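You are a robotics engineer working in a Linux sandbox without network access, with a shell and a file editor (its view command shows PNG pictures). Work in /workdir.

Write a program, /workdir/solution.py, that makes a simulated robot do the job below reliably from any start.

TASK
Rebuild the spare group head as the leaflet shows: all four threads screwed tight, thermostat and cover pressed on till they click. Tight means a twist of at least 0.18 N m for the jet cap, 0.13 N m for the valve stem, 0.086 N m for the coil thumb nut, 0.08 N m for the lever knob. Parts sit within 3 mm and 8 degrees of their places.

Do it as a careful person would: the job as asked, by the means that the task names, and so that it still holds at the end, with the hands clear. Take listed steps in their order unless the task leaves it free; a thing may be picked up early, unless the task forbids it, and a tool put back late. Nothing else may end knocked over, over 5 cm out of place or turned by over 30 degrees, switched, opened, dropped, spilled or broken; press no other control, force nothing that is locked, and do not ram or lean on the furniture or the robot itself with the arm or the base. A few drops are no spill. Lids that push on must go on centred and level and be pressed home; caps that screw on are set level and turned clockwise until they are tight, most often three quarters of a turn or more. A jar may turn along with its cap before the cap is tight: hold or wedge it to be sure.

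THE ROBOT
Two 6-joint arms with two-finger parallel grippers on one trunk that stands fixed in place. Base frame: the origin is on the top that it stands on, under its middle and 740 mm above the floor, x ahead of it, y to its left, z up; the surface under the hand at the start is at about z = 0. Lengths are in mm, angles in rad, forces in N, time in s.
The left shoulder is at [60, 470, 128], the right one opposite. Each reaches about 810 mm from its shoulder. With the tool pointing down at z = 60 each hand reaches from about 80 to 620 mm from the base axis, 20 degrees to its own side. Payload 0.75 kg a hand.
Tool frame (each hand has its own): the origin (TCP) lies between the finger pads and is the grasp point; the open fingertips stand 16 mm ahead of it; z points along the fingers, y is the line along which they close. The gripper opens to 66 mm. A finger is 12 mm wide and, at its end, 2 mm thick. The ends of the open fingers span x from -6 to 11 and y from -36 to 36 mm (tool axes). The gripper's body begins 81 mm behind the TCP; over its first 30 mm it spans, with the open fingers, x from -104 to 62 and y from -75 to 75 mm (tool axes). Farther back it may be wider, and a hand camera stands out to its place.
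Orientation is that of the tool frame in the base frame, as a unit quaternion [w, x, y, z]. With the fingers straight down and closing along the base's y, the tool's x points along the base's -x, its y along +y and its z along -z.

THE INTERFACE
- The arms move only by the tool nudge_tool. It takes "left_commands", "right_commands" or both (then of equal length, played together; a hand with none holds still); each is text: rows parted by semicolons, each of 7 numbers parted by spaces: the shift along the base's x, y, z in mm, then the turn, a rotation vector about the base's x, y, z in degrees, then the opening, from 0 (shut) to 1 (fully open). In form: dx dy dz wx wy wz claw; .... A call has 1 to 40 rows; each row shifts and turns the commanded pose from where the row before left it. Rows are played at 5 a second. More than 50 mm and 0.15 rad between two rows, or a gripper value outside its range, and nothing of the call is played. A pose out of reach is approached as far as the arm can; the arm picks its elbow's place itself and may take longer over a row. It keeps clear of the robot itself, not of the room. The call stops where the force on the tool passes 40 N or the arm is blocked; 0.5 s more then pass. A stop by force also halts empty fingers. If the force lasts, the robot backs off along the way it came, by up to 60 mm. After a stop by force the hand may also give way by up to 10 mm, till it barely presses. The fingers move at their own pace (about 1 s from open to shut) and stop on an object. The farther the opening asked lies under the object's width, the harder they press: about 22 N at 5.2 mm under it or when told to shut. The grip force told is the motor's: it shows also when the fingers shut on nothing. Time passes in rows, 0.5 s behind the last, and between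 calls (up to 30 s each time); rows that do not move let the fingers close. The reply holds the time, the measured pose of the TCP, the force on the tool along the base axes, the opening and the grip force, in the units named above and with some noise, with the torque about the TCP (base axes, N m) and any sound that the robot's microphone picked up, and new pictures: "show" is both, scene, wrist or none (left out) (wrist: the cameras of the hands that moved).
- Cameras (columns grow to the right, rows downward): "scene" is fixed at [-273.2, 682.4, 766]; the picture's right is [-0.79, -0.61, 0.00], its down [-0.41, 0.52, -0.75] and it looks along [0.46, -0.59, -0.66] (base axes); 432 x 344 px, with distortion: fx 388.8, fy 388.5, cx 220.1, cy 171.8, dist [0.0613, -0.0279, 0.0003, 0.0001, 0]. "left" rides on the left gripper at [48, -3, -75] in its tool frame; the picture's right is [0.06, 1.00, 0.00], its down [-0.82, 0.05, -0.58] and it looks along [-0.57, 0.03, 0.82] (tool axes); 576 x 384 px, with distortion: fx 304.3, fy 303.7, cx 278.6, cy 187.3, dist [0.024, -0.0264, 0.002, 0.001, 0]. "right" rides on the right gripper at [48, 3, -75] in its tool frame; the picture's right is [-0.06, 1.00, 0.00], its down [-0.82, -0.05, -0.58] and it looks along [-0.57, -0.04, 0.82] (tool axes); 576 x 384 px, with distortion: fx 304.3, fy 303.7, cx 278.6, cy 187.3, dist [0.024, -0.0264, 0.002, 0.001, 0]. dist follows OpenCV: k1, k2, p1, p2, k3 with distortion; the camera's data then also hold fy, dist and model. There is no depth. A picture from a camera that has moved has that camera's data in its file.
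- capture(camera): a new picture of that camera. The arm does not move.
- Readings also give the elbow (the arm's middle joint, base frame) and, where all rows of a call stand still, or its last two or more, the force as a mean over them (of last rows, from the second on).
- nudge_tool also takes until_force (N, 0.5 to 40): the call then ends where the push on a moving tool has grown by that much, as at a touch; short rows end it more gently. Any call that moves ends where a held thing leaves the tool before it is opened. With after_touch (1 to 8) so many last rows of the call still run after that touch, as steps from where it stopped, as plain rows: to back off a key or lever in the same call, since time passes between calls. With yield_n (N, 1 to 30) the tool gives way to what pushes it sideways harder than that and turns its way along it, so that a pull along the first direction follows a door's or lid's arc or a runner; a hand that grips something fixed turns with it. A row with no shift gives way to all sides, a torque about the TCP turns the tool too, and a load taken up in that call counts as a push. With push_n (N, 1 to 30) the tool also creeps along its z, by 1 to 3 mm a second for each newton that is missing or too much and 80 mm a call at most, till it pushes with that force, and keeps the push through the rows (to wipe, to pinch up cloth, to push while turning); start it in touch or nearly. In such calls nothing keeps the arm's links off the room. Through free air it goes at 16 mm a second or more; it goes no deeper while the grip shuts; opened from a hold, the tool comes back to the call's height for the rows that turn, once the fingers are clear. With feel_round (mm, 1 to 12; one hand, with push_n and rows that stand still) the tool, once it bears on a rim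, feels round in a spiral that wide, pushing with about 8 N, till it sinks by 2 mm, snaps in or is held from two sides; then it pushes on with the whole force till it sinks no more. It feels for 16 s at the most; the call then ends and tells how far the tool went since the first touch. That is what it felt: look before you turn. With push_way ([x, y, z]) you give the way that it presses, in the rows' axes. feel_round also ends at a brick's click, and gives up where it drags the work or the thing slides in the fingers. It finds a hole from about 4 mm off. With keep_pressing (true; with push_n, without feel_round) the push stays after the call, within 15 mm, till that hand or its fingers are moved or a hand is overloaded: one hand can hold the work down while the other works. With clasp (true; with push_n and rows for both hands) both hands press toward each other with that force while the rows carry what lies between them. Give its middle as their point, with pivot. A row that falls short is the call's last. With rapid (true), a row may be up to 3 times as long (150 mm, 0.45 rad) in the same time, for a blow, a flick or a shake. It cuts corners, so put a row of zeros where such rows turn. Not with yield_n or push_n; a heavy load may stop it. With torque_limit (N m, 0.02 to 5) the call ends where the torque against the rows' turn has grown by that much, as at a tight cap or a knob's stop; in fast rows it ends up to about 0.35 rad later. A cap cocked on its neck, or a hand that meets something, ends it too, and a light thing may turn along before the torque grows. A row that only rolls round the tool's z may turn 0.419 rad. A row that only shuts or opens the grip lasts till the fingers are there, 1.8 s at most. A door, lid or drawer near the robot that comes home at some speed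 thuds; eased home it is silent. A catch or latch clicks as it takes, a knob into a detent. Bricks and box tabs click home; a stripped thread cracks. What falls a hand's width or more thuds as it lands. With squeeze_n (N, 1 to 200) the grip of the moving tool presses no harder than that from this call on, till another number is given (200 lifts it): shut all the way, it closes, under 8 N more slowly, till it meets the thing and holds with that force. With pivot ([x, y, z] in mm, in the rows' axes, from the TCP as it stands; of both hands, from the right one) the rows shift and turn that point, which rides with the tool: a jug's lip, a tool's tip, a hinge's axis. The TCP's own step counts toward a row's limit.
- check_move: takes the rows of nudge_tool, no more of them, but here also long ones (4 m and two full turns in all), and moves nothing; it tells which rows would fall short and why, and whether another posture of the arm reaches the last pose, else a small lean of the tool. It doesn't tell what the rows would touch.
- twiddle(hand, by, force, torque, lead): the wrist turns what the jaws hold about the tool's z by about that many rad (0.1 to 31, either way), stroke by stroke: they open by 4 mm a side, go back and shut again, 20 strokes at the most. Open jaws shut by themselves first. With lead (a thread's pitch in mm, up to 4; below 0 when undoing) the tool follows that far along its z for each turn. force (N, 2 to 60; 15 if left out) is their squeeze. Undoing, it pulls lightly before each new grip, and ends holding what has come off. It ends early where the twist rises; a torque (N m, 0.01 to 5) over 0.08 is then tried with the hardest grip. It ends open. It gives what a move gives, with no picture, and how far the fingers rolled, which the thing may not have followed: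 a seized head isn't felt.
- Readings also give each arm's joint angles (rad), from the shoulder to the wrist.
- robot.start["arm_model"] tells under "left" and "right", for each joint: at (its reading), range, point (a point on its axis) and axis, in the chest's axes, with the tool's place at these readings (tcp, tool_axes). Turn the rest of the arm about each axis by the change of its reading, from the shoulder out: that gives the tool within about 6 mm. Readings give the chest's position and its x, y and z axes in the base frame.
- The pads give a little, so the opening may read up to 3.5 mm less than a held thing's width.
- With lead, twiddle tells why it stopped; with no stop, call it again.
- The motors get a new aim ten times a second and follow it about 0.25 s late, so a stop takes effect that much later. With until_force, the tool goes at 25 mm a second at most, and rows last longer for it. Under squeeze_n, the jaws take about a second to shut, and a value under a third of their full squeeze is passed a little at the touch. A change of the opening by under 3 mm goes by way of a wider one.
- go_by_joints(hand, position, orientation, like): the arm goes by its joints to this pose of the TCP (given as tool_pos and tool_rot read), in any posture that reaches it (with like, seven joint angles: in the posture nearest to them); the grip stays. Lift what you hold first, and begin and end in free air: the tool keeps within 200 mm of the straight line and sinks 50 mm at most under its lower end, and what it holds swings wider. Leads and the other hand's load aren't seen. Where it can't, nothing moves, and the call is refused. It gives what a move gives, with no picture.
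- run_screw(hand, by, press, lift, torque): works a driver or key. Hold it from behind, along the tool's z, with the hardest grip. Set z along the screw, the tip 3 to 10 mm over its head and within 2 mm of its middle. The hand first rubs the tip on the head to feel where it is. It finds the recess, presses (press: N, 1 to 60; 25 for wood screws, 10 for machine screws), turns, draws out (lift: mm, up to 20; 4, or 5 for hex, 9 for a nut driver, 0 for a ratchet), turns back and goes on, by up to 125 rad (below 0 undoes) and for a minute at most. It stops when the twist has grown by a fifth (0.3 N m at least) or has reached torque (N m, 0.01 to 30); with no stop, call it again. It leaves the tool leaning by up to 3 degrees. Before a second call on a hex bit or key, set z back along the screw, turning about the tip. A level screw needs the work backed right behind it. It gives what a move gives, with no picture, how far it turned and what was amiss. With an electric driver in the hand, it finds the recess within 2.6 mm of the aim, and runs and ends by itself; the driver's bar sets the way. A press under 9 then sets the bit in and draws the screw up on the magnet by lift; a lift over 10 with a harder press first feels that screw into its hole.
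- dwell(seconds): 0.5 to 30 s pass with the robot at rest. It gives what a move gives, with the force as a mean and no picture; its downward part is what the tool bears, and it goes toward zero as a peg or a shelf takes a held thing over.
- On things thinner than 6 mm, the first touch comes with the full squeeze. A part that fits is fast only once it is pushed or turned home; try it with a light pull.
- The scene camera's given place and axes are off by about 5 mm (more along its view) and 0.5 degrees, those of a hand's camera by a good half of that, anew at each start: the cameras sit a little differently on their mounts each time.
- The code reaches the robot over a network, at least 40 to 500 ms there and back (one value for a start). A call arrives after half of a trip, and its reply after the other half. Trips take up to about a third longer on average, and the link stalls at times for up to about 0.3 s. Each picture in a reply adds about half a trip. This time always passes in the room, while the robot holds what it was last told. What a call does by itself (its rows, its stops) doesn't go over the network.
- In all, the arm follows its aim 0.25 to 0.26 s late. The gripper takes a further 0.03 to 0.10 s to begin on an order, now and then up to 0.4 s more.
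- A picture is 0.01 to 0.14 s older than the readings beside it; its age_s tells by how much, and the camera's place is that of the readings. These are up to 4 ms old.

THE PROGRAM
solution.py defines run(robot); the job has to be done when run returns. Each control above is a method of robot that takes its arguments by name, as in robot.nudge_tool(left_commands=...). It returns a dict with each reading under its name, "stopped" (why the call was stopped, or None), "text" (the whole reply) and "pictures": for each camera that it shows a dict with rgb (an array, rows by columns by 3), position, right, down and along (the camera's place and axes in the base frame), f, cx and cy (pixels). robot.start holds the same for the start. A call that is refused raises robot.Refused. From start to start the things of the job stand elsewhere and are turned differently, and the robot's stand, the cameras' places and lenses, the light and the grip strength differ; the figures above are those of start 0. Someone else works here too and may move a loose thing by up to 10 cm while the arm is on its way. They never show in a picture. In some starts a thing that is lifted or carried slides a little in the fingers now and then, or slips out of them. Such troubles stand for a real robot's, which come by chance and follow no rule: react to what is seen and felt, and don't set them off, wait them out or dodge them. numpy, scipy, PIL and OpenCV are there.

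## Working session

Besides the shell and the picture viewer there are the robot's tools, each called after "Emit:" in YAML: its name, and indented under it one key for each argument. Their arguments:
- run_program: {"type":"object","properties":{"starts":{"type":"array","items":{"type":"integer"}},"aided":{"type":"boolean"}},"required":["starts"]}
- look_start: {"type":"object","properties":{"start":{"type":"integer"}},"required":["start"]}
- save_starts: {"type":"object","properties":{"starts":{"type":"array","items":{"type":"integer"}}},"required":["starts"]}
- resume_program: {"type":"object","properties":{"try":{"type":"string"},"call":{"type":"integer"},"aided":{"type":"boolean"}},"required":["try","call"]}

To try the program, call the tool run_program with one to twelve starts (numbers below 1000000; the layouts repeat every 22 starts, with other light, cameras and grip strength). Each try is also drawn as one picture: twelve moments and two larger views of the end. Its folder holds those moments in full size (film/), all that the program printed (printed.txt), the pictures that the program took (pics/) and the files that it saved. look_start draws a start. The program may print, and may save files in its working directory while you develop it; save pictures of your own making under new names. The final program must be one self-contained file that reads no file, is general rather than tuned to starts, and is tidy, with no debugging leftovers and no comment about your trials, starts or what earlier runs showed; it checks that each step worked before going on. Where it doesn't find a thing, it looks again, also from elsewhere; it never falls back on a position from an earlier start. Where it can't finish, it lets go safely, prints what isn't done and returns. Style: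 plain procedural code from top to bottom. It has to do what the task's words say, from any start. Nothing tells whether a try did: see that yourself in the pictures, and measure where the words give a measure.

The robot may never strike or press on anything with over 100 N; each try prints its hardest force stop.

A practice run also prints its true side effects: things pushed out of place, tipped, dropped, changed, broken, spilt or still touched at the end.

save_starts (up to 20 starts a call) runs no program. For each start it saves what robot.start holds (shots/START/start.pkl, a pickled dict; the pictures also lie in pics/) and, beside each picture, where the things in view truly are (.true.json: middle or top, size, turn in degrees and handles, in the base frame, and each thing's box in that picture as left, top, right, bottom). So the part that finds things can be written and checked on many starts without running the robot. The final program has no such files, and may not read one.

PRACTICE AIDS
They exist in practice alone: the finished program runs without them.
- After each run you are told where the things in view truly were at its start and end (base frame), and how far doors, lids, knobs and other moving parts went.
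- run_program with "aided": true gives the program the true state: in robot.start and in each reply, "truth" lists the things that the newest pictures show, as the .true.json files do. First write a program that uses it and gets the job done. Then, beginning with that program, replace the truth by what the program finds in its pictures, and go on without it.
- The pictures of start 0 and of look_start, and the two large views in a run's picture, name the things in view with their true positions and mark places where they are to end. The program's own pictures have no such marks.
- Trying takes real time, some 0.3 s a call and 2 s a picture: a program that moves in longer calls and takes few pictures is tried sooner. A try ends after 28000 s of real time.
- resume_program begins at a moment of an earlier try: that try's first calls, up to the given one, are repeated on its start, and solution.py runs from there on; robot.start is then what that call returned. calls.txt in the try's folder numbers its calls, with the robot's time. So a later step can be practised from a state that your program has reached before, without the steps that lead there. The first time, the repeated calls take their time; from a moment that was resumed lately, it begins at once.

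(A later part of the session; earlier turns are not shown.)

```bash
cd /workdir; cat src/a_head.py src/b_things.py
```

```text
"""Rebuilds the spare group head with two arms and their hand cameras.

Every thing is known by its shape. The outlines are fitted to the pictures, and one Kalman filter
keeps the poses of the things together with the errors of the arms' joints and camera mounts.
Lengths are in mm and angles in rad; a pose is a 4 x 4 matrix.
"""
import copy
import itertools

import cv2
import numpy as np
from numpy.linalg import inv, norm
from scipy.spatial import ConvexHull
from scipy.spatial.distance import cdist
from scipy.spatial.transform import Rotation

HANDS = ('left', 'right')
DEG = np.pi / 180
STATE = {}   # the robot, its last reply, the filter's covariance
ARMS = {}    # per hand: joint readings, offsets and commands, the opening, what it holds
BODIES = {}  # per name: shapes, parent, pose in the parent, place in the filter


# ---------------------------------------------------------------- poses

def skew(v):
    return np.array([[0, -v[2], v[1]], [v[2], 0, -v[0]], [-v[1], v[0], 0.]])


def pose(position=(0, 0, 0), turn=(0, 0, 0)):
    """The pose at a position, turned by a rotation vector."""
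    result = np.eye(4)
    result[:3, :3] = cv2.Rodrigues(np.array(turn, float))[0]
    result[:3, 3] = position
    return result


def rise(height):
    return pose((0, 0, height))


def spin(angle):
    return pose(turn=(0, 0, angle))


def difference(goal, start):
    """The shift and the rotation vector, in the outer frame, from one pose to another."""
    turn = Rotation.from_matrix(goal[:3, :3] @ start[:3, :3].T).as_rotvec()
    return np.r_[goal[:3, 3] - start[:3, 3], turn]


def between(start, goal, share):
    step = share * difference(goal, start)
    result = pose(turn=step[3:]) @ start
    result[:3, 3] = start[:3, 3] + step[:3]
    return result


def place(frame, points):
    return np.asarray(points, float) @ frame[:3, :3].T + frame[:3, 3]


def adjoint(frame):
    """Takes a small motion from a frame's own axes to the outer frame."""
    result = np.kron(np.eye(2), frame[:3, :3])
    result[:3, 3:] = skew(frame[:3, 3]) @ frame[:3, :3]
    return result


def heading(frame):
    return np.arctan2(frame[1, 0], frame[0, 0])


# ---------------------------------------------------------------- shapes

def lathe(profile, x=0., y=0.):
    """A turned shape, from (radius, height) pairs that run from the bottom outward and up."""
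    return dict(profile=np.array(profile, float), centre=np.array([x, y, 0.]))


def peg(radius, bottom, top, bevel=0., x=0., y=0.):
    rim = [(radius, top - bevel), (radius - bevel, top)] if bevel else [(radius, top)]
    return lathe([(0, bottom), (radius, bottom), *rim, (0, top)], x, y)


def tube(outer, inner, bottom, top, x=0., y=0.):
    return lathe([(inner, bottom), (outer, bottom), (outer, top), (inner, top), (inner, bottom)], x, y)


def hull(corners):
    """A convex shape with its sharp edges and the two faces beside each."""
    solid = ConvexHull(corners)
    normals = solid.equations[:, :3]
    edges = [(*np.delete(triangle, k), face, other)
             for face, triangle in enumerate(solid.simplices) for k, other in enumerate(solid.neighbors[face])
             if other > face and normals[face] @ normals[other] < .999]
    return dict(corners=solid.points, planes=solid.equations, edges=edges)


def block(*spans):
    return hull(list(itertools.product(*spans)))


def outline(shape, eye, step):
    """Points on the edges that a shape shows to an eye: rows of point, tangent and weight."""
    rows = [np.zeros((0, 7))]

    def line(start, end, weight):
        length = norm(end - start)
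        count = min(60, int(length / step) + 1)
        share = (np.arange(count)[:, None] + .5) / count
        rows.append(np.c_[start + share * (end - start), np.tile([*(end - start) / length, weight], (count, 1))])

    if 'lines' in shape:
        for start, end in shape['lines']:
            line(start, end, 1)
    elif 'planes' in shape:
        front = shape['planes'] @ [*eye, 1] > 0
        for i, j, a, b in shape['edges']:
            if front[a] or front[b]:
                line(shape['corners'][i], shape['corners'][j], .4 if front[a] and front[b] else 1)
    else:
        profile, centre = shape['profile'], shape['centre']
        x, y, z = eye - centre
        reach, bearing = np.hypot(x, y), np.arctan2(y, x)
        run = np.diff(profile, axis=0)
        normal = np.c_[run[:, 1], -run[:, 0]] / norm(run, axis=1)[:, None]
        level = normal[:, 1] * z - (normal * profile[:-1]).sum(1)
        for i in range(0 if (profile[0] == profile[-1]).all() else 1, len(run)):
            radius, height = profile[i]
            angle = np.linspace(0, 2 * np.pi, int(np.clip(2 * np.pi * radius / step, 8, 150)), endpoint=False)
            a, b = (normal[k, 0] * reach * np.cos(angle - bearing) + level[k] > 0 for k in (i - 1, i))
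            convex, sharp = run[i] @ normal[i - 1] < 0, normal[i] @ normal[i - 1] < .75
            weight = np.where(a & b, .4 * sharp, 1. * (a ^ b) * convex)
            cos, sin, zero = np.cos(angle), np.sin(angle), 0 * angle
            rows.append(np.c_[centre + np.c_[radius * cos, radius * sin, zero + height],
                              -sin, cos, zero, weight][weight > 0])
        for i in np.flatnonzero((abs(level) < abs(normal[:, 0]) * reach) & (norm(run, axis=1) > .7 * step)):
            for angle in bearing + np.array([-1, 1]) * np.arccos(-level[i] / normal[i, 0] / reach):
                line(*(centre + [r * np.cos(angle), r * np.sin(angle), h] for r, h in profile[i:i + 2]), 1)
    return np.vstack(rows)


def hides(shape, eye, points, slack=.8):
    """Which of the points a shape hides from an eye."""
    result = np.zeros(len(points), bool)
    length = norm(eye - points, axis=1)
    way = (eye - points) / length[:, None]
    if 'planes' in shape:
        rate = way @ shape['planes'][:, :3].T
        reach = -(points @ shape['planes'][:, :3].T + shape['planes'][:, 3] + .03) / (rate + 1e-12)
        enter, leave = np.where(rate < 0, reach, slack).max(1), np.where(rate >= 0, reach, np.inf).min(1)
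        return enter.clip(slack) < np.minimum(leave, length)
    if 'profile' in shape:
        profile, start = shape['profile'], points - shape['centre']
        flat, mixed = (way[:, :2] ** 2).sum(1), (start[:, :2] * way[:, :2]).sum(1)
        closest = (-mixed / (flat + 1e-12)).clip(0, length)
        near = norm(start[:, :2] + closest[:, None] * way[:, :2], axis=1) < profile[:, 0].max() + .1
        start, way, length = start[near], way[near], length[near, None]
        (r0, z0), (dr, dz) = profile[:-1].T, np.diff(profile, axis=0).T
        u, v = r0 * dz + dr * (start[:, 2:] - z0), dr * way[:, 2:]
        a = dz ** 2 * flat[near, None] - v * v + 1e-12
        b = dz ** 2 * mixed[near, None] - u * v
        square = np.where(dz == 0, 0, b * b - a * (dz ** 2 * (start[:, :2] ** 2).sum(1)[:, None] - u * u))
        for sign in (-1, 1):
            t = (sign * np.sqrt(square.clip(0)) - b) / a
            r = np.hypot(start[:, :1] + t * way[:, :1], start[:, 1:2] + t * way[:, 1:2]) - r0
            share = (r * dr + (start[:, 2:] + t * way[:, 2:] - z0) * dz) / (dr * dr + dz * dz)
            result[near] |= ((square >= 0) & (t > slack) & (t < length) & (abs(share - .5) <= .5)
                             & (abs(r - share * dr) < .05)).any(1)
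    return result


# ---------------------------------------------------------------- the things of the job

# The head's frame: origin on the table under the middle of the brass disc, x toward the lever.
JET, VALVE, LEVER = (29.2, 0), (-25.8, 0), (101.2, 0)
HEATER_1, HEATER_2, PROBE, SWITCH = (15.9, 37.9), (-15.9, 37.9), (-15.7, -38), (16, -38)
DISC_TOP = 62.
HEAD = [block((-78, 116), (-71.8, 71.8), (7.7, 7.9)),
        lathe([(0, 30), (58.4, 30), (58.4, 49.7), (54.9, 49.7), (54.9, 60.5), (53.4, 62), (0, 62)]),
        tube(7.8, 5.7, 62, 83.9, *HEATER_1), tube(7.8, 5.7, 62, 83.9, *HEATER_2),
        tube(8.7, 4.4, 62, 73.8, *JET), tube(8.75, 6.45, 62, 73.8, *VALVE),
        tube(6.35, 4, 62, 83.9, *PROBE), tube(10.7, 8.7, 62, 66.9, *SWITCH),
        lathe([(0, 45), (3.8, 45), (3.8, 87.3), (7, 87.3), (7, 89.3), (4, 89.3), (4, 98.4), (3, 99.4), (0, 99.4)],
              *LEVER)]

# The mat's frame: origin on the table under the mat's middle, x along its short side.
MAT_TOP = 8.
SEAL = [tube(12.75, 9.6, 0, 4)]
HEATER = [peg(5, 0, 21), peg(6.95, 21, 37)]
HEXAGON = [(radius * np.sin(a), radius * np.cos(a), z)
           for a in np.arange(6) * np.pi / 3 for radius, z in ((6, 11), (6, 20.5))]


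def part(shapes, slot, socket, mouth, seat, width, grip, **more):
    """slot: its place on the mat. mouth, seat: its foot's height in the head as it meets its socket, and at home.
    width, grip: how wide it is where the fingertips take it, and how far that is above its foot."""
    return dict(shapes=shapes, slot=slot, socket=socket, mouth=mouth, seat=seat, width=width, grip=grip, **more)


PARTS = {
    'jet seal': part(SEAL, (26, -126, 15), JET, 74, 62, 25, 0),
    'valve seal': part(SEAL, (78, -126, 15), VALVE, 74, 62, 25, 0),
    'jet': part([peg(4, 0, 11), hull(HEXAGON), tube(.9, .8, 20.6, 21)], (-26, -126, 8), JET, 74, 63, 11, 13,
                flats=(30, 60)),
    'strainer': part([peg(8, 0, 16, 1)], (-78, -126, 8), JET, 84, 74, 16, 5),
    'jet cap': part([peg(13.3, 0, 30, 1.7)], (-78, -70, 8), JET, 90, 66, 26.6, 14, tight=.18, start=70),
    'plunger': part([peg(5.75, 0, 25), peg(2.55, 25, 32.5)], (-26, -70, 8), VALVE, 74, 62, 11.5, 15),
    'spring': part([tube(4.8, 3.7, 0, 13.2)], (26, -70, 8), VALVE, 95, 88, 9.6, 4),
    'valve stem': part([lathe([(0, 0), (13.25, 0), (13.25, 13.6), (8.2, 13.6), (8.2, 43.6), (3.85, 43.6),
                               (3.85, 58.8), (3.1, 59.5), (0, 59.5)])], (78, -70, 8), VALVE, 102, 66, 26.5, 4,
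                       tight=.13, start=70),
    'first heater': part(HEATER, (-26, -14, 8), HEATER_1, 84, 63, 14, 24),
    'second heater': part(HEATER, (-78, -14, 8), HEATER_2, 84, 63, 14, 24),
    'thermostat': part([peg(7.85, 0, 20.3, 1.6)], (78, -14, 8), SWITCH, 67, 62, 15.8, 9, click=True),
    'probe': part([peg(3.3, 0, 21), peg(6.35, 21, 37.8)], (26, -14, 8), PROBE, 84, 63, 12.7, 24),
    'coil': part([block((-14.8, 14.8), (-14.8, 14.8), (0, 31.6)), lathe([(9.9, 31.7), (8.9, 31.7), (8.9, 31.3)])],
                 (-68, 52, 8), VALVE, 110, 80, 30, 20, flats=(0, 90), over=140),
    'washer': part([tube(10.45, 5, 0, 4)], (-5, 52, 15), VALVE, 126, 112, 21, 0),
    'thumb nut': part([tube(10.55, 4.6, 0, 10.5)], (55, 52, 8), VALVE, 126, 116, 21, 3, tight=.086, start=123),
    'jacket': part([tube(57.8, 56.3, 0, 80)], None, (0, 0), 62, 50, 2, 62, hand='right', rim=57, over=140),
    'lever knob': part([lathe([(0, 0), (10.55, 0), (10.6, 10.4), (12.65, 28.5), (11.7, 33.8), (6, 38), (0, 38)])],
                       (55, 122, 8), LEVER, 101, 89, 24.5, 20, tight=.08, start=96, driver='right'),
    'cover': part([lathe([(0, 0), (60, 0), (60.3, 17.5), (58, 19.8), (14.4, 19.8), (14.4, 32.5), (12.9, 34), (0, 34)])],
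                  None, (0, 0), 130, 118, 29, 22, click=True, hand='right'),
}


def stand(radius, pin, name):
    return lathe([(0, 8), (radius, 8), (radius, 14.9), (pin, 14.9), (pin, 18.3), (0, 18.3)], *PARTS[name]['slot'][:2])


def cup(outer, inner, top, name):
    return tube(outer, inner, MAT_TOP, top, *PARTS[name]['slot'][:2])


MAT = [block((-104, 103.7), (-158.5, 160.2), (7.7, 7.9)),
       stand(10.7, 8.5, 'jet seal'), stand(10.7, 8.5, 'valve seal'), stand(6.9, 2.9, 'washer'),
       cup(7.8, 5, 19, 'jet'), cup(9.65, 6.9, 14.9, 'plunger'), cup(6.9, 4, 21.5, 'probe'),
       cup(8.9, 6, 21.5, 'first heater'), cup(8.9, 6, 21.5, 'second heater')]

# ---------------------------------------------------------------- the robot

SHOULDER = dict(left=np.array([60, 470, 128.]), right=np.array([60, -470, 128.]))
LINKS = np.array([(0, 0, 0), (0, 0, 0), (59.5, 0, 300), (0, 0, 200), (0, 0, 100), (0, 0, 199.85)])
PITCHING = np.array([0, 1, 1, 0, 1, 0], bool)
CLOCKWISE = dict(left=-1., right=1.)  # the sense of the other joints, about the tool's z
TIP = 16.                           # the fingertips' place along the tool's z
FULL_OPENING = 66.
DOWN = pose(turn=(0, np.pi, 0))     # fingers down, the camera looking along +x
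FINGER = [(8.22, 1.58, TIP), (8.22, 0, TIP), (-1.67, 0, TIP), (-1.67, 1.58, TIP),
          (21.4, 30.2, -50), (21.4, 6.6, -50), (-25.8, 6.6, -50), (-25.8, 30.2, -50)]
KNUCKLE = list(itertools.product((-30, 26), (5, 50), (-80, -39)))
GRIPPER = block((-104, 62), (-75, 75), (-200, -81))


def both_fingers(points, opening):
    return [(np.array(points, float) + (0, opening / 2, 0)) * (1, side, 1) for side in (-1, 1)]


def finger_solids(opening):
    padded = [np.add(corner, margin) for corner in FINGER for margin in itertools.product((-.6, .6), repeat=3)]
    return [hull(points) for piece in (padded, KNUCKLE) for points in both_fingers(piece, opening)]


def finger_edges(opening):
    return [dict(lines=[(p[0], .6 * p[0] + .4 * p[4]), (p[1], p[2]), (p[2], .5 * p[2] + .5 * p[6])])
            for p in both_fingers(FINGER, opening)]


def kinematics(hand, angles):
    """The tool's pose at these joint angles, and each joint's motion as a column (shift at the origin, turn)."""
    frame, columns = pose(SHOULDER[hand]), []
    for link, angle, pitching in zip(LINKS, angles, PITCHING):
        axis = np.array([0, 1., 0] if pitching else [0, 0, CLOCKWISE[hand]])
        frame = frame @ pose(link, axis * angle)
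        axis = frame[:3, :3] @ axis
        columns.append([*skew(frame[:3, 3]) @ axis, *axis])
    return frame, np.array(columns).T


def posture(hand, tool):
    """The joint angles for a tool pose, with the elbow up and the wrist bent down."""
    x, y, z = place(tool, -LINKS[5]) - SHOULDER[hand]
    upper, fore, kink = norm(LINKS[2]), LINKS[3, 2] + LINKS[4, 2], np.arctan2(LINKS[2, 0], LINKS[2, 2])
    bend = np.arccos(np.clip((x * x + y * y + z * z - upper ** 2 - fore ** 2) / (2 * upper * fore), -1, 1))
    waist = np.arctan2(y, x)
    shoulder = np.arctan2(np.hypot(x, y), z) - np.arctan2(fore * np.sin(bend), upper + fore * np.cos(bend)) - kink
    wrist = (inv(spin(waist) @ pose(turn=(0, shoulder + bend + kink, 0))) @ tool)[:3, :3]
    twist, pitch, turn = np.arctan2(wrist[1, 2], wrist[0, 2]), np.arccos(wrist[2, 2]), np.arctan2(wrist[2, 1], -wrist[2, 0])
    return np.array([waist, shoulder, bend + kink, twist, pitch, turn]) * np.where(PITCHING, 1, CLOCKWISE[hand])


def rates_at(columns, frame):
    """How each joint shifts and turns a frame that rides with the tool."""
    return adjoint(pose(-frame[:3, 3])) @ columns


def joint_angles(reply, hand):
    """The six joint readings, sharpened by the reading of the tool's pose."""
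    angles = np.delete(np.array(reply[hand + '_joint angles'], float), 2)
    w, x, y, z = reply[hand + '_tool_rot']
    told = pose(reply[hand + '_tool_pos'], Rotation.from_quat([x, y, z, w]).as_rotvec())
    tool, columns = kinematics(hand, angles)
    weight = 1 / np.array([.12, .12, .12, .0008, .0008, .0008])
    rates = rates_at(columns, tool) * weight[:, None]
    return angles + np.linalg.solve(rates.T @ rates + np.eye(6) / .0007 ** 2,
                                    rates.T @ (weight * difference(told, tool)))
```

```bash
cd /workdir; cat src/c_filter.py src/d_vision.py
```

```text
# ---------------------------------------------------------------- the filter

WOBBLE = np.array([.3, .3, .3, .12 * DEG, .12 * DEG, .12 * DEG])  # what fixed joint offsets leave unexplained


def spread(across, up, tilt, turn):
    """Standard deviations of a pose, the angles given in degrees."""
    return np.array([across, across, up, tilt * DEG, tilt * DEG, turn * DEG])


def add_unknowns(deviations):
    count = len(STATE['cov'])
    STATE['cov'] = np.pad(STATE['cov'], (0, 6))
    STATE['cov'][count:, count:] = np.diag(np.square(deviations))
    return slice(count, count + 6)


def add_body(name, shapes, parent, frame, deviations):
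    BODIES[name] = dict(shapes=shapes, parent=parent, pose=frame, at=add_unknowns(deviations))


def where(name):
    """A body's pose in the base frame."""
    if name is None:
        return np.eye(4)
    if name in HANDS:
        return kinematics(name, ARMS[name]['angles'] + ARMS[name]['offsets'])[0] @ BODIES[name]['pose']
    return where(BODIES[name]['parent']) @ BODIES[name]['pose']


def dependence(name):
    """How the filter's unknowns move a body in the base frame."""
    if name is None:
        return np.zeros((6, len(STATE['cov'])))
    result = dependence(BODIES[name]['parent'])
    result[:, BODIES[name]['at']] += adjoint(where(name))
    if name in HANDS:
        result[:, ARMS[name]['at']] += kinematics(name, ARMS[name]['angles'] + ARMS[name]['offsets'])[1]
    return result


def relative(name, other):
    """How the filter's unknowns move a body against another, in the first one's axes."""
    return adjoint(inv(where(name))) @ (dependence(name) - dependence(other))


def correct(change):
    for body in BODIES.values():
        body['pose'] = body['pose'] @ pose(*change[body['at']].reshape(2, 3))
    for arm in ARMS.values():
        arm['offsets'] = arm['offsets'] + change[arm['at']]


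def attach(name, parent):
    """Lets a body ride with another parent from now on."""
    mapping = np.eye(len(STATE['cov']))
    mapping[BODIES[name]['at']] = relative(name, parent)
    STATE['cov'] = mapping @ STATE['cov'] @ mapping.T
    BODIES[name].update(pose=inv(where(parent)) @ where(name), parent=parent)


def put(name, parent, frame, deviations):
    """Starts a body's estimate afresh."""
    at = BODIES[name]['at']
    STATE['cov'][at, :] = STATE['cov'][:, at] = 0
    STATE['cov'][at, at] = np.diag(np.square(deviations))
    BODIES[name].update(pose=frame, parent=parent)


def loosen(name, deviations, about=np.eye(4)):
    """Admits that a body may have moved; the deviations hold in a frame given in the body's own."""
    at, root = BODIES[name]['at'], adjoint(about) * deviations
    STATE['cov'][at, at] += root @ root.T


def measure(rows, errors, deviations):
    cov = STATE['cov']
    gain = cov @ rows.T @ inv(rows @ cov @ rows.T + np.diag(np.square(deviations)))
    STATE['cov'] = cov - gain @ rows @ cov
    correct(gain @ errors)


def snapshot():
    return (STATE['cov'].copy(), {name: copy.copy(body) for name, body in BODIES.items()},
            {hand: arm['offsets'] for hand, arm in ARMS.items()})


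def restore(saved):
    STATE['cov'] = saved[0].copy()
    for name, body in saved[1].items():
        BODIES[name].update(body)
    for hand, offsets in saved[2].items():
        ARMS[hand]['offsets'] = offsets


def take_readings(reply):
    STATE['reply'] = reply
    for hand, arm in ARMS.items():
        angles = joint_angles(reply, hand)
        kept = np.exp(-abs(angles - arm['angles']).sum() / .6)
        at = BODIES[hand]['at']
        STATE['cov'][at, :] *= kept
        STATE['cov'][:, at] *= kept
        loosen(hand, WOBBLE * np.sqrt(1 - kept ** 2))
        BODIES[hand]['pose'] = between(np.eye(4), BODIES[hand]['pose'], kept)
        arm.update(angles=angles, opening=reply[hand + '_grip_width'])


def begin(robot):
    STATE.update(robot=robot, reply=robot.start, heard=[], clicked=set(), strayed=set(),
                 cov=np.zeros((0, 0)), random=np.random.default_rng(0))
    BODIES.clear()
    for hand, side in zip(HANDS, (1, -1)):
        angles = joint_angles(robot.start, hand)
        ARMS[hand] = dict(angles=angles, command=angles, adrift=False, sag=np.zeros(6), offsets=np.zeros(6), claw=1.,
                          at=add_unknowns(np.full(6, 2 * DEG)), opening=robot.start[hand + '_grip_width'])
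        add_body(hand, [], None, np.eye(4), WOBBLE)
        right, along = np.array([.0598 * side, .99821, 0]), np.array([-.5736, .03436 * side, .81841])
        mount = pose((47.6, -2.8 * side, -75.6))
        mount[:3, :3] = np.c_[right, np.cross(along, right), along]
        add_body(hand + ' camera', [], hand, mount, spread(2, 3.5, .25, .25))


# ---------------------------------------------------------------- seeing

DIRECTIONS = 8      # edge directions told apart in a search
OPPONENT = np.array([(.33, .5, .3), (.4, -.5, .3), (.27, 0, -.6)], np.float32)  # brightness and two colour contrasts


def make_view(hand, picture):
    image = cv2.GaussianBlur(picture['rgb'].astype(np.float32) @ OPPONENT, (0, 0), .6)
    hands = {side: finger_solids(ARMS[side]['opening']) + [GRIPPER] * (side != hand) for side in HANDS}
    return dict(picture, hand=hand, camera=hand + ' camera', hands=hands, maps={},
                slopes=(cv2.Scharr(image, -1, 1, 0) / 32, cv2.Scharr(image, -1, 0, 1) / 32))


def pixels(view, points):
    """Where points in the camera's frame show in the picture."""
    depth = points[..., 2].clip(1)
    x, y = points[..., 0] / depth, points[..., 1] / depth
    k1, k2, p1, p2 = (float(k) for k in view['dist'][:4])
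    square = np.minimum(x * x + y * y, 2)
    scale = 1 + square * (k1 + k2 * square)
    return np.stack([view['f'] * (x * scale + 2 * p1 * x * y + p2 * (square + 2 * x * x)) + view['cx'],
                     view['fy'] * (y * scale + 2 * p2 * x * y + p1 * (square + 2 * y * y)) + view['cy']], -1)


def in_picture(view, spots, margin):
    return ((spots > margin) & (spots < np.array(view['rgb'].shape[1::-1]) - 1 - margin)).all(-1)


def visible_edges(view, names, spacing=3.):
    """The outline points of these bodies that the camera should see, as arrays over the points."""
    camera = where(view['camera'])
    eye, to_camera = camera[:3, 3], inv(camera)
    rows = [np.zeros((0, 9))]
    for index, name in enumerate(names):
        frame = where(name)
        step = spacing * max(90, norm(frame[:3, 3] - eye)) / view['f']
        for shape in BODIES[name]['shapes']:
            found = outline(shape, place(inv(frame), eye), step)
            rows.append(np.c_[place(frame, found[:, :3]), found[:, 3:6] @ frame[:3, :3].T, found[:, 6],
                              np.tile([index, len(rows)], (len(found), 1))])
    rows = np.vstack(rows)
    inside = place(to_camera, rows[:, :3])
    rows = rows[(inside[:, 2] > 30) & in_picture(view, pixels(view, inside), 4)]
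    for name in [name for name, body in BODIES.items() if body['shapes'] or name in HANDS]:
        to_body = inv(where(name))
        for shape in BODIES[name]['shapes'] or view['hands'][name]:
            rows = rows[~hides(shape, place(to_body, eye), place(to_body, rows[:, :3]))]
    points = rows[:, :3]
    spots = pixels(view, place(to_camera, points))
    rates = np.stack([pixels(view, place(to_camera, points + step)) - spots for step in .01 * np.eye(3)], -1) / .01
    along = np.einsum('nij,nj->ni', rates, rows[:, 3:6])
    normals = np.c_[-along[:, 1], along[:, 0]] / (norm(along, axis=1)[:, None] + 1e-9)
    return dict(points=points, spots=spots, normals=normals, rates=rates, weight=rows[:, 6],
                body=rows[:, 7].astype(int), shape=rows[:, 8].astype(int))


def edges_across(view, spots, normals, reach):
    """The edges of the picture along each normal: their distances, and their strengths from 0 to 1."""
    distance = np.arange(-reach - .5, reach + .6, .5)
    path = spots[:, None] + distance[:, None] * normals[:, None]
    nx, ny = normals[:, None, :1], normals[:, None, 1:]
    beside = np.concatenate([-ny, nx], -1)
    dx, dy = (sum(cv2.remap(slope, (path + k * beside).astype(np.float32), None, cv2.INTER_CUBIC,
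                            borderMode=cv2.BORDER_REPLICATE) for k in (-1, 0, 1)) / 3 for slope in view['slopes'])
    across, along = norm(dx * nx + dy * ny, axis=2), norm(dy * nx - dx * ny, axis=2)
    before, here, after = across[:, :-2], across[:, 1:-1], across[:, 2:]
    peak = (here > before) & (here >= after)
    power = (here - 1.5 * along[:, 1:-1]).clip(0) ** 2
    return (distance[1:-1] + peak * .25 * (after - before) / np.maximum(2 * here - before - after, 1e-6),
            peak * power / (power + 9))


def edge_maps(view, blur):
    """Per direction, how strongly each pixel lies on an edge of that direction rather than in clutter."""
    maps = view['maps']
    if not maps:
        dx, dy = view['slopes']
        xx, xy, yy = (np.einsum('ijk,ijk->ij', a, b) for a, b in ((dx, dx), (dx, dy), (dy, dy)))
        across = [np.sqrt(abs(float(np.cos(a)) ** 2 * xx + float(np.sin(2 * a)) * xy + float(np.sin(a)) ** 2 * yy))
                  for a in np.arange(DIRECTIONS) * np.pi / DIRECTIONS]
        power = (np.array(across) - 2 * np.roll(across, DIRECTIONS // 2, axis=0)).clip(0) ** 2
        strength = power / (power + 12)
        maps[0] = strength - strength.mean(0)
    if blur not in maps:
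        maps[blur] = np.array([cv2.GaussianBlur(layer, (0, 0), blur) for layer in maps[0]]) * np.hypot(1, blur / 1.5)
    return maps[blur]


def search(view, name, members):
    """The correction under which a body's outline, and that of its members, best lies on edges of the picture.

    Poses are drawn from what the filter allows; the best are kept and varied on ever sharper edges."""
    random, rows, frame = STATE['random'], relative(name, view['camera']), where(name)
    cov = rows @ STATE['cov'] @ rows.T + 1e-12 * np.eye(6)
    seen = visible_edges(view, members)
    if len(seen['weight']) < 8:
        return np.zeros(len(STATE['cov']))
    picks = random.permutation(len(seen['weight']))[:250]
    points, weight = place(inv(frame), seen['points'][picks]), seen['weight'][picks]
    rates = seen['rates'][picks] @ frame[:3, :3]
    rates = np.concatenate([rates, np.cross(points[:, None], rates)], -1).reshape(-1, 6)
    sight = rates.T @ rates / len(points)
    sizes = np.sqrt(np.linalg.eigvals(cov @ sight).real.clip(0))
    if sizes.max() < 2:
        return np.zeros(len(STATE['cov']))
    normals = seen['normals'][picks]
    direction = np.arctan2(normals[:, 1], normals[:, 0])
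    to_camera = inv(where(view['camera'])) @ frame
    blurs = [blur for blur in (6, 6, 3, 3) if blur < sizes.max()] + [1.5, 1.5]
    count = int(np.clip(40 * np.prod(np.maximum(1, sizes / blurs[0])), 300, 8000))
    poses = 1.3 * random.standard_normal((count, 6)) @ np.linalg.cholesky(cov).T
    for blur in blurs:
        turns = to_camera[:3, :3] @ Rotation.from_rotvec(poses[:, 3:]).as_matrix()
        moved = (points @ turns.transpose(0, 2, 1) + place(to_camera, poses[:, :3])[:, None]).astype(np.float32)
        spots = pixels(view, moved)
        inside = in_picture(view, spots, 0)
        spots = np.where(inside[..., None], spots + .5, 0).astype(int)
        turned = direction + (poses[:, 3:] @ to_camera[2, :3])[:, None]
        layer = np.rint(turned * DIRECTIONS / np.pi).astype(int) % DIRECTIONS
        score = (edge_maps(view, blur)[layer, spots[..., 1], spots[..., 0]] * inside) @ weight / weight.sum()
        best = poses[np.argsort(.003 * ((poses @ inv(cov)) * poses).sum(1) - score)[:40]]
        jitter = np.linalg.cholesky(inv(4 * inv(cov) + 6 * sight / blur ** 2))
        poses = np.r_[best, np.repeat(best, 10, axis=0) + random.standard_normal((400, 6)) @ jitter.T]
    return STATE['cov'] @ rows.T @ inv(cov) @ best[0]


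def fit(view, names, searches=()):
    """Updates the filter with the outlines of these bodies.

    Returns for each how well its edges were found (0 to 1) and how many points of it were in view."""
    cov, total = STATE['cov'], np.zeros(len(STATE['cov']))
    for name in searches:
        change = search(view, name, [n for n in names if name in (n, BODIES[n]['parent'])])
        correct(change)
        total += change
    for widths in ((3, 2.5, 2, 1.5), (1.5, 1.2, 1, 1)):
        seen = visible_edges(view, names)
        if not len(seen['weight']):
            return {name: (0., 0) for name in names}
        distance, strength = edges_across(view, seen['spots'], seen['normals'], int(2.5 * widths[0] + 1))
        push = np.einsum('ni,nij->nj', seen['normals'], seen['rates'])
        push = np.c_[push, np.cross(seen['points'], push)]
        rates, camera = np.zeros((len(push), len(cov))), dependence(view['camera'])
        for index in np.unique(seen['body']):
            own = seen['body'] == index
            rates[own] = push[own] @ (dependence(names[index]) - camera)
        shared = .015 * np.bincount(seen['shape'])[seen['shape']]   # the points of one shape err together
        change = np.zeros(len(cov))
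        for width in widths:
            belief = strength * np.exp(-.5 * ((distance - (rates @ change)[:, None]) / width) ** 2)
            support = belief.sum(1)
            weight = seen['weight'] * support / (support + .25) / ((.5 * width) ** 2 + shared)
            shrink = np.eye(len(cov)) + cov @ (rates.T * weight) @ rates
            wanted = (belief * distance).sum(1) / (support + 1e-9)
            change = np.linalg.solve(shrink, cov @ (rates.T @ (weight * wanted)) - total)
        correct(change)
        total += change
        if abs(rates @ change).max() < .3:
            break
    cov = np.linalg.solve(shrink, cov)
    STATE['cov'] = (cov + cov.T) / 2
    view['seen'] = dict(seen, found=belief.max(1), spots=seen['spots'] + seen['normals'] * (rates @ change)[:, None])
    amount = np.bincount(seen['body'], seen['weight'], len(names))
    found = np.bincount(seen['body'], seen['weight'] * belief.max(1), len(names))
    return {name: (found[i] / (amount[i] + 1e-9), amount[i]) for i, name in enumerate(names)}


def calibrate_mount(hand):
    """Finds how the camera sits on its hand from the outline of the open fingers."""
    view = make_view(hand, STATE['reply']['pictures'][hand])
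    BODIES[hand]['shapes'] = finger_edges(ARMS[hand]['opening'])
    quality = fit(view, [hand], [hand])[hand][0]
    BODIES[hand]['shapes'] = []
    return quality > .6
```

```bash
cd /workdir; cat src/e_motion.py
```

```text
# ---------------------------------------------------------------- moving

JOINT_NOISE = np.array([.7, 2.5, 1.2, 3, 3.5, 2]) / 1000  # how far from its aim a driven joint comes to rest
IDLE = np.array([.5, .7, .5, .3, .3, .3])                 # how near its band's edge a joint that stands is left
LEARNING = np.array([.6, .6, .6, .3, .3, .3])             # the share of a joint's miss that is allowed for next time
STIFFNESS = np.array([43, 265, 227, 10, 37, 10]) * 1000.   # N mm per rad
ROUGH = spread(1.2, 1.2, .2, .5)                          # what counts as equally bad errors on the way ...
FINE = spread(.4, .5, 1, 2)                               # ... just before a touch ...
UPRIGHT = spread(.5, .8, .25, 1)                          # ... and along a part or its socket
PLACE_ONLY = spread(1, 1, 1e4, 1e4)
FINGERTIPS = rise(TIP)
COMFORT = np.array([(-2.6, -.75, 1.1, -1.2, .7, -2.5), (2.6, 1.1, 2.75, 1.2, 1.95, 2.5)])
STRETCHED = .55                                           # an elbow straighter than this is hard to steer
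# Kept clear of, as upright cylinders (x, y, radius, top): the robot's own feet and the stretch where the leaflet leans.
KEEP_OUT = [(*SHOULDER[hand][:2], 80, 160) for hand in HANDS] + [(0, 0, 55, 110)] + [
    (x, y, 45, top) for x, top in ((380, 110), (450, 260)) for y in range(-240, 241, 60)]


class Trouble(Exception):
    """A step did not work; it can be tried again."""


class Unfinished(Exception):
    """The job cannot go on."""


def call(control, **arguments):
    reply = getattr(STATE['robot'], control)(**arguments)
    take_readings(reply)
    STATE['heard'] += [sound for sound in ('snap', 'pop') if sound in reply.get('heard', '')]
    return reply


def slack(hand, angles):
    """By friction each joint rests anywhere in a band beside its command: the bands' middles and half widths."""
    reach = norm(kinematics(hand, angles)[0][:2, 3] - SHOULDER[hand][:2])
    return (np.array([0, .07 * reach - 22, 5, 0, 1, 0]) / 1000 + ARMS[hand]['sag'],
            np.array([3.3, 5 + .03 * reach, 5.5, 3.5, 4, 1.5]) / 1000)


def lead(hand):
    """Per joint, from -1 to 1: toward which edge of its band the command pulls it."""
    arm = ARMS[hand]
    middle, half = slack(hand, arm['angles'])
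    return np.clip((arm['command'] + middle - arm['angles']) / half, -1, 1)


def rows_between(hand, first, second):
    step = difference(kinematics(hand, second)[0], kinematics(hand, first)[0])
    count = int(max(norm(step[:3]) / 48, norm(step[3:]) / .145)) + 1
    return [np.r_[step[:3], step[3:] / DEG] / count] * count


def as_commands(hand, rows):
    claw = ARMS[hand]['claw']
    return {hand + '_commands': ';'.join(' '.join('%.4f' % value for value in (*row, claw)) for row in rows)}


def resting_command(hand):
    """The command in the middle of each joint's band. A stop leaves the command about there."""
    angles = ARMS[hand]['angles']
    return angles - slack(hand, angles)[0]


def follow(hand, path, take_up=.0005, opening=None, rest=1, touch=False, relax=False, **options):
    """Plays a path of joint angles, each command set ahead of its joint by the friction band."""
    arm = ARMS[hand]
    if any(angles[2] < min(STRETCHED, arm['angles'][2]) for angles in path):
        raise Trouble(f'the {hand} arm does not reach that far')
    if opening is not None:
        arm['claw'] = float(np.clip(opening / FULL_OPENING, 0, 1))
    previous, side, command, rows = arm['angles'], lead(hand), arm['command'], []
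    for angles in path:
        driven = abs(angles - previous) > 1e-5
        side = np.clip(side + 2 * (angles - previous) / take_up * len(path) ** .5, -1, 1)
        middle, half = slack(hand, angles)
        aim = np.where(driven | relax, angles - middle + half * side * np.where(driven, 1, IDLE), command)
        rows += rows_between(hand, command, aim)
        previous, command = angles, aim
    rows += [np.zeros(6)] * rest
    start = arm['angles']
    for first in range(0, len(rows), 40):
        reply = call('nudge_tool', **as_commands(hand, rows[first:first + 40]), **options)
        if reply['stopped'] or 'out of reach' in reply['text']:
            arm.update(command=resting_command(hand), adrift=True)
            if 'left the tool' in (reply['stopped'] or ''):
                raise Trouble('it slipped out of the fingers')
            return False
    arm['command'] = command
    if path and not touch:
        asked, missed = previous - start, driven * (arm['angles'] - previous)
        stuck = driven & (abs(asked) > .0005) & ((arm['angles'] - start) * asked < .3 * asked ** 2)
        if arm['adrift']:
            arm.update(command=command + missed, adrift=False)
        else:
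            arm['sag'] = arm['sag'] + LEARNING * (missed.clip(-.015, .015) - .4 * stuck * side * half)
    return True


def anchor_command(hand):
    """Sets the commanded pose outright, to where the tool is, so that it is known exactly."""
    reply = STATE['reply']
    angles = ARMS[hand]['angles']
    call('go_by_joints', hand=hand, position=reply[hand + '_tool_pos'], orientation=reply[hand + '_tool_rot'],
         like=reply[hand + '_joint angles'])
    ARMS[hand].update(command=angles, adrift=False)


def solve(hand, angles, goal, carried, tolerance=ROUGH, free=slice(None)):
    """The joint readings, near these, at which a frame that rides with the tool comes closest to a goal."""
    angles = angles.copy()
    for _ in range(25):
        tool, columns = kinematics(hand, angles + ARMS[hand]['offsets'])
        frame = tool @ BODIES[hand]['pose'] @ carried
        rates = rates_at(columns, frame)[:, free] / tolerance[:, None]
        step = np.linalg.lstsq(rates, difference(goal, frame) / tolerance, rcond=None)[0]
        angles[free] += step / max(1, norm(step) / .3)
        if norm(step) < 1e-4:
            break
    return angles


def miss(hand, goal, carried):
    return difference(goal, where(hand) @ carried)


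def joint_rates(hand, carried):
    arm = ARMS[hand]
    return rates_at(kinematics(hand, arm['angles'] + arm['offsets'])[1], where(hand) @ carried)


def steer(hand, goal, carried, tolerance=UPRIGHT, pace=8., **options):
    """A short straight move. Joints that would have to turn back through their friction band stay as they are,
    where the others can make up for them."""
    start = where(hand) @ carried
    error = difference(goal, start)
    rates = joint_rates(hand, carried) / tolerance[:, None]
    side, half = lead(hand), slack(hand, ARMS[hand]['angles'])[1]

    def cost(free):
        step = np.linalg.lstsq(rates[:, free], error / tolerance, rcond=None)[0]
        doubt = (JOINT_NOISE[free] + .1 * half[free] * abs(np.sign(step) - side[free])) * norm(rates[:, free], axis=0)
        return norm(rates[:, free] @ step - error / tolerance) ** 2 + norm(doubt) ** 2

    free = min((list(joints) for size in range(1, 7) for joints in itertools.combinations(range(6), size)), key=cost)
    count = int(max(norm(error[:3]) / pace, norm(error[3:]) / .1)) + 1
    path = [ARMS[hand]['angles']]
    for row in range(count):
        path.append(solve(hand, path[-1], between(start, goal, (row + 1) / count), carried, tolerance, free))
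    return follow(hand, path[1:], **options)


def settle(hand, goal, carried, across, up, tries=5):
    """Corrects until the carried frame lies this close to its goal."""
    for attempt in range(tries + 1):
        error = miss(hand, goal, carried)
        if norm(error[:2]) < across and abs(error[2]) < up:
            return True
        if attempt == tries or not steer(hand, goal, carried, ROUGH if norm(error[:2]) > 3 else FINE):
            return False


def line_up(hand, goal, carried, within=.3, tries=6):
    """Sets waist and elbow so that the shoulder alone will lower the carried frame onto its goal."""
    for attempt in range(tries + 1):
        angles, rates = ARMS[hand]['angles'], joint_rates(hand, carried)
        aim = solve(hand, angles, goal, carried, PLACE_ONLY, [0, 1, 2])
        aside = abs(aim - angles) * norm(rates[:2] - np.outer(rates[:2, 1], rates[2] / rates[2, 1]), axis=0)
        if norm(aside) < within + .03 * attempt:
            return True
        if attempt == tries or not follow(hand, [np.where(aside > within / 2, aim, angles)]):
            return False


def lower(hand, depth, carried, pace=3., **options):
    """Lowers the carried frame by the shoulder alone."""
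    step = np.eye(6)[1] * depth / -joint_rates(hand, carried)[2, 1]
    shares = np.linspace(0, 1, int(abs(depth) / pace) + 2)[1:]
    return follow(hand, [ARMS[hand]['angles'] + share * step for share in shares], touch=True, **options)


def press(hand, force, carried):
    """Pushes straight down on the carried frame with a force, reached in steps. No force lets the arm go slack."""
    angles = ARMS[hand]['angles']
    bend = -force * joint_rates(hand, carried)[2] / STIFFNESS
    return follow(hand, [angles + share * bend for share in np.linspace(0, 1, int(force / 4) + 2)[1:]], touch=True,
                  relax=True)


def ease(hand):
    """Sets each command to the middle of its joint's band, where the arm neither pushes nor creeps."""
    aim = resting_command(hand)
    call('nudge_tool', **as_commands(hand, rows_between(hand, ARMS[hand]['command'], aim)))
    ARMS[hand]['command'] = aim


def wrist_angle(hand):
    """How far the last joint stands clockwise, seen from above."""
    return CLOCKWISE[hand] * ARMS[hand]['angles'][5]


def roll(hand, angle, **options):
    """Turns the last joint alone until its command stands at this angle, clockwise."""
    arm = ARMS[hand]
    turn = angle - CLOCKWISE[hand] * arm['command'][5]
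    count = int(abs(turn) / .4) + 1
    row = np.r_[0, 0, 0, kinematics(hand, arm['command'])[0][:3, 2] * turn / count / DEG]
    stopped = call('nudge_tool', **as_commands(hand, [row] * count), **options)['stopped']
    arm['command'] = resting_command(hand) if stopped else np.r_[arm['command'][:5], CLOCKWISE[hand] * angle]
    return not stopped


def twist(hand):
    """The torque with which the hand turns clockwise, in N m."""
    return -np.dot(STATE['reply'][hand + '_torque'], kinematics(hand, ARMS[hand]['angles'])[0][:3, 2])


def lift(hand, height, **options):
    return steer(hand, rise(height) @ where(hand) @ FINGERTIPS, FINGERTIPS, **options)


def pillars(names):
    """These things as upright cylinders: rows of x, y, radius and top."""
    rows = []
    for name in names:
        frame = where(name)
        for shape in BODIES[name]['shapes']:
            if 'profile' in shape:
                for radius, height in shape['profile']:
                    x, y, z = place(frame, shape['centre'] + (0, 0, height))
                    rows.append((x, y, radius, z + radius * norm(frame[2, :2])))
            elif name in PARTS:
                corners = place(frame, shape['corners'])
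                middle = corners.mean(0)[:2]
                rows.append((*middle, norm(corners[:, :2] - middle, axis=1).max(), corners[:, 2].max()))
    rows = np.reshape(rows, (-1, 4))
    covered = ((norm(rows[:, None, :2] - rows[:, :2], axis=2) < 1) & (rows[:, None, 2:] <= rows[:, 2:] + .01).all(2)
               & (rows[:, None, 2:].sum(2) < rows[:, 2:].sum(1)))
    return rows[~covered.any(1)]


def obstacles(but=None):
    return np.r_[pillars(name for name, body in BODIES.items() if name != but and body['parent'] not in HANDS),
                 KEEP_OUT]


def travel(hand, goal, carried=FINGERTIPS, berth=75., **options):
    """A long move: up over what stands between, across and down. The carried frame is the lowest thing moved."""
    arm, start, things = ARMS[hand], where(hand) @ carried, obstacles()[:-len(KEEP_OUT)]
    line = np.linspace(start[:2, 3], goal[:2, 3], 30)
    near = norm(line[:, None] - things[:, :2], axis=2).min(0) - things[:, 2] < berth
    height = things[near, 3].max(initial=0) + 22
    corners = [start, *(rise(max(0, height - end[2, 3])) @ end for end in (start, goal)), goal]
    path = [arm['angles']]
    for first, second in zip(corners, corners[1:]):
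        origin, step = path[-1], difference(second, first)
        swing = posture(hand, second @ inv(BODIES[hand]['pose'] @ carried)) - arm['offsets'] - origin
        size = max(norm(step[:3]) / 32, norm(step[3:]) / .11, abs(swing).max() / .16)
        if size > .1:
            for share in np.linspace(0, 1, int(size) + 3)[1:]:
                share = (share + np.sin(np.pi / 2 * share) ** 2) / 2
                frame = kinematics(hand, origin + share * swing + arm['offsets'])[0] @ BODIES[hand]['pose'] @ carried
                frame[:3, 3] = first[:3, 3] + share * step[:3]
                path.append(solve(hand, origin + share * swing, frame, carried))
    if not follow(hand, path[1:], take_up=.015, rest=2, **options) and (
            STATE['reply']['stopped'] or norm(miss(hand, goal, carried)[:3]) > 15):
        raise Trouble(STATE['reply']['stopped'] or f'the {hand} hand did not get there')


def strain(hand, tool):
    """How far a tool pose takes the joints out of their comfortable ranges."""
    angles = posture(hand, tool) - ARMS[hand]['offsets']
    return norm((angles - angles.clip(*COMFORT)) / .06) ** 2 + 4 * (1 - np.cos(angles[5]))


def reachable(hand, tools):
    """Whether the arm can take the tool to each of these poses in turn."""
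    previous = ARMS[hand]['command']
    poses = [kinematics(hand, previous)[0]]
    for tool in tools:
        angles = posture(hand, tool) - ARMS[hand]['offsets']
        if angles[2] < STRETCHED + .1:
            return False
        count = int(abs(angles - previous).max() / .8) + 2
        line = np.linspace(poses[-1][:3, 3], kinematics(hand, angles)[0][:3, 3], count)
        for position, step in list(zip(line, np.linspace(previous, angles, count)))[1:]:
            poses.append(kinematics(hand, step)[0])
            poses[-1][:3, 3] = position
        previous = angles
    rows = [difference(second, first) / (1, 1, 1, DEG, DEG, DEG) for first, second in zip(poses, poses[1:])]
    return 'fall short' not in STATE['robot'].check_move(**as_commands(hand, rows))['text']


def fingers(hand, opening, **options):
    return follow(hand, [], opening=opening, **options)


def crowding(tool, opening, things, floor=0.):
    """How hard the hand would crowd the things, and the surface under it, at this tool pose."""
    rungs = np.linspace(FINGER[:4], FINGER[4:], 12).reshape(4 * 12, 3)
    knuckle = list(itertools.product(np.linspace(-30, 26, 6), np.linspace(5, 50, 5), [-39]))
    body = list(itertools.product(np.linspace(-104, 62, 12), np.linspace(-75, 75, 10), [-78]))
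    points = place(tool, np.vstack([*both_fingers(rungs, opening), *both_fingers(knuckle, opening), body]))
    things = things[things[:, 3] > points[:, 2].min() - 8]
    gap = np.maximum(cdist(points[:, :2], things[:, :2]) - things[:, 2], points[:, 2:] - things[:, 3])
    return ((8 - gap.min(0)).clip(0) ** 2).sum() + 10 * max(0, floor + .5 - points[:, 2].min()) ** 2
```

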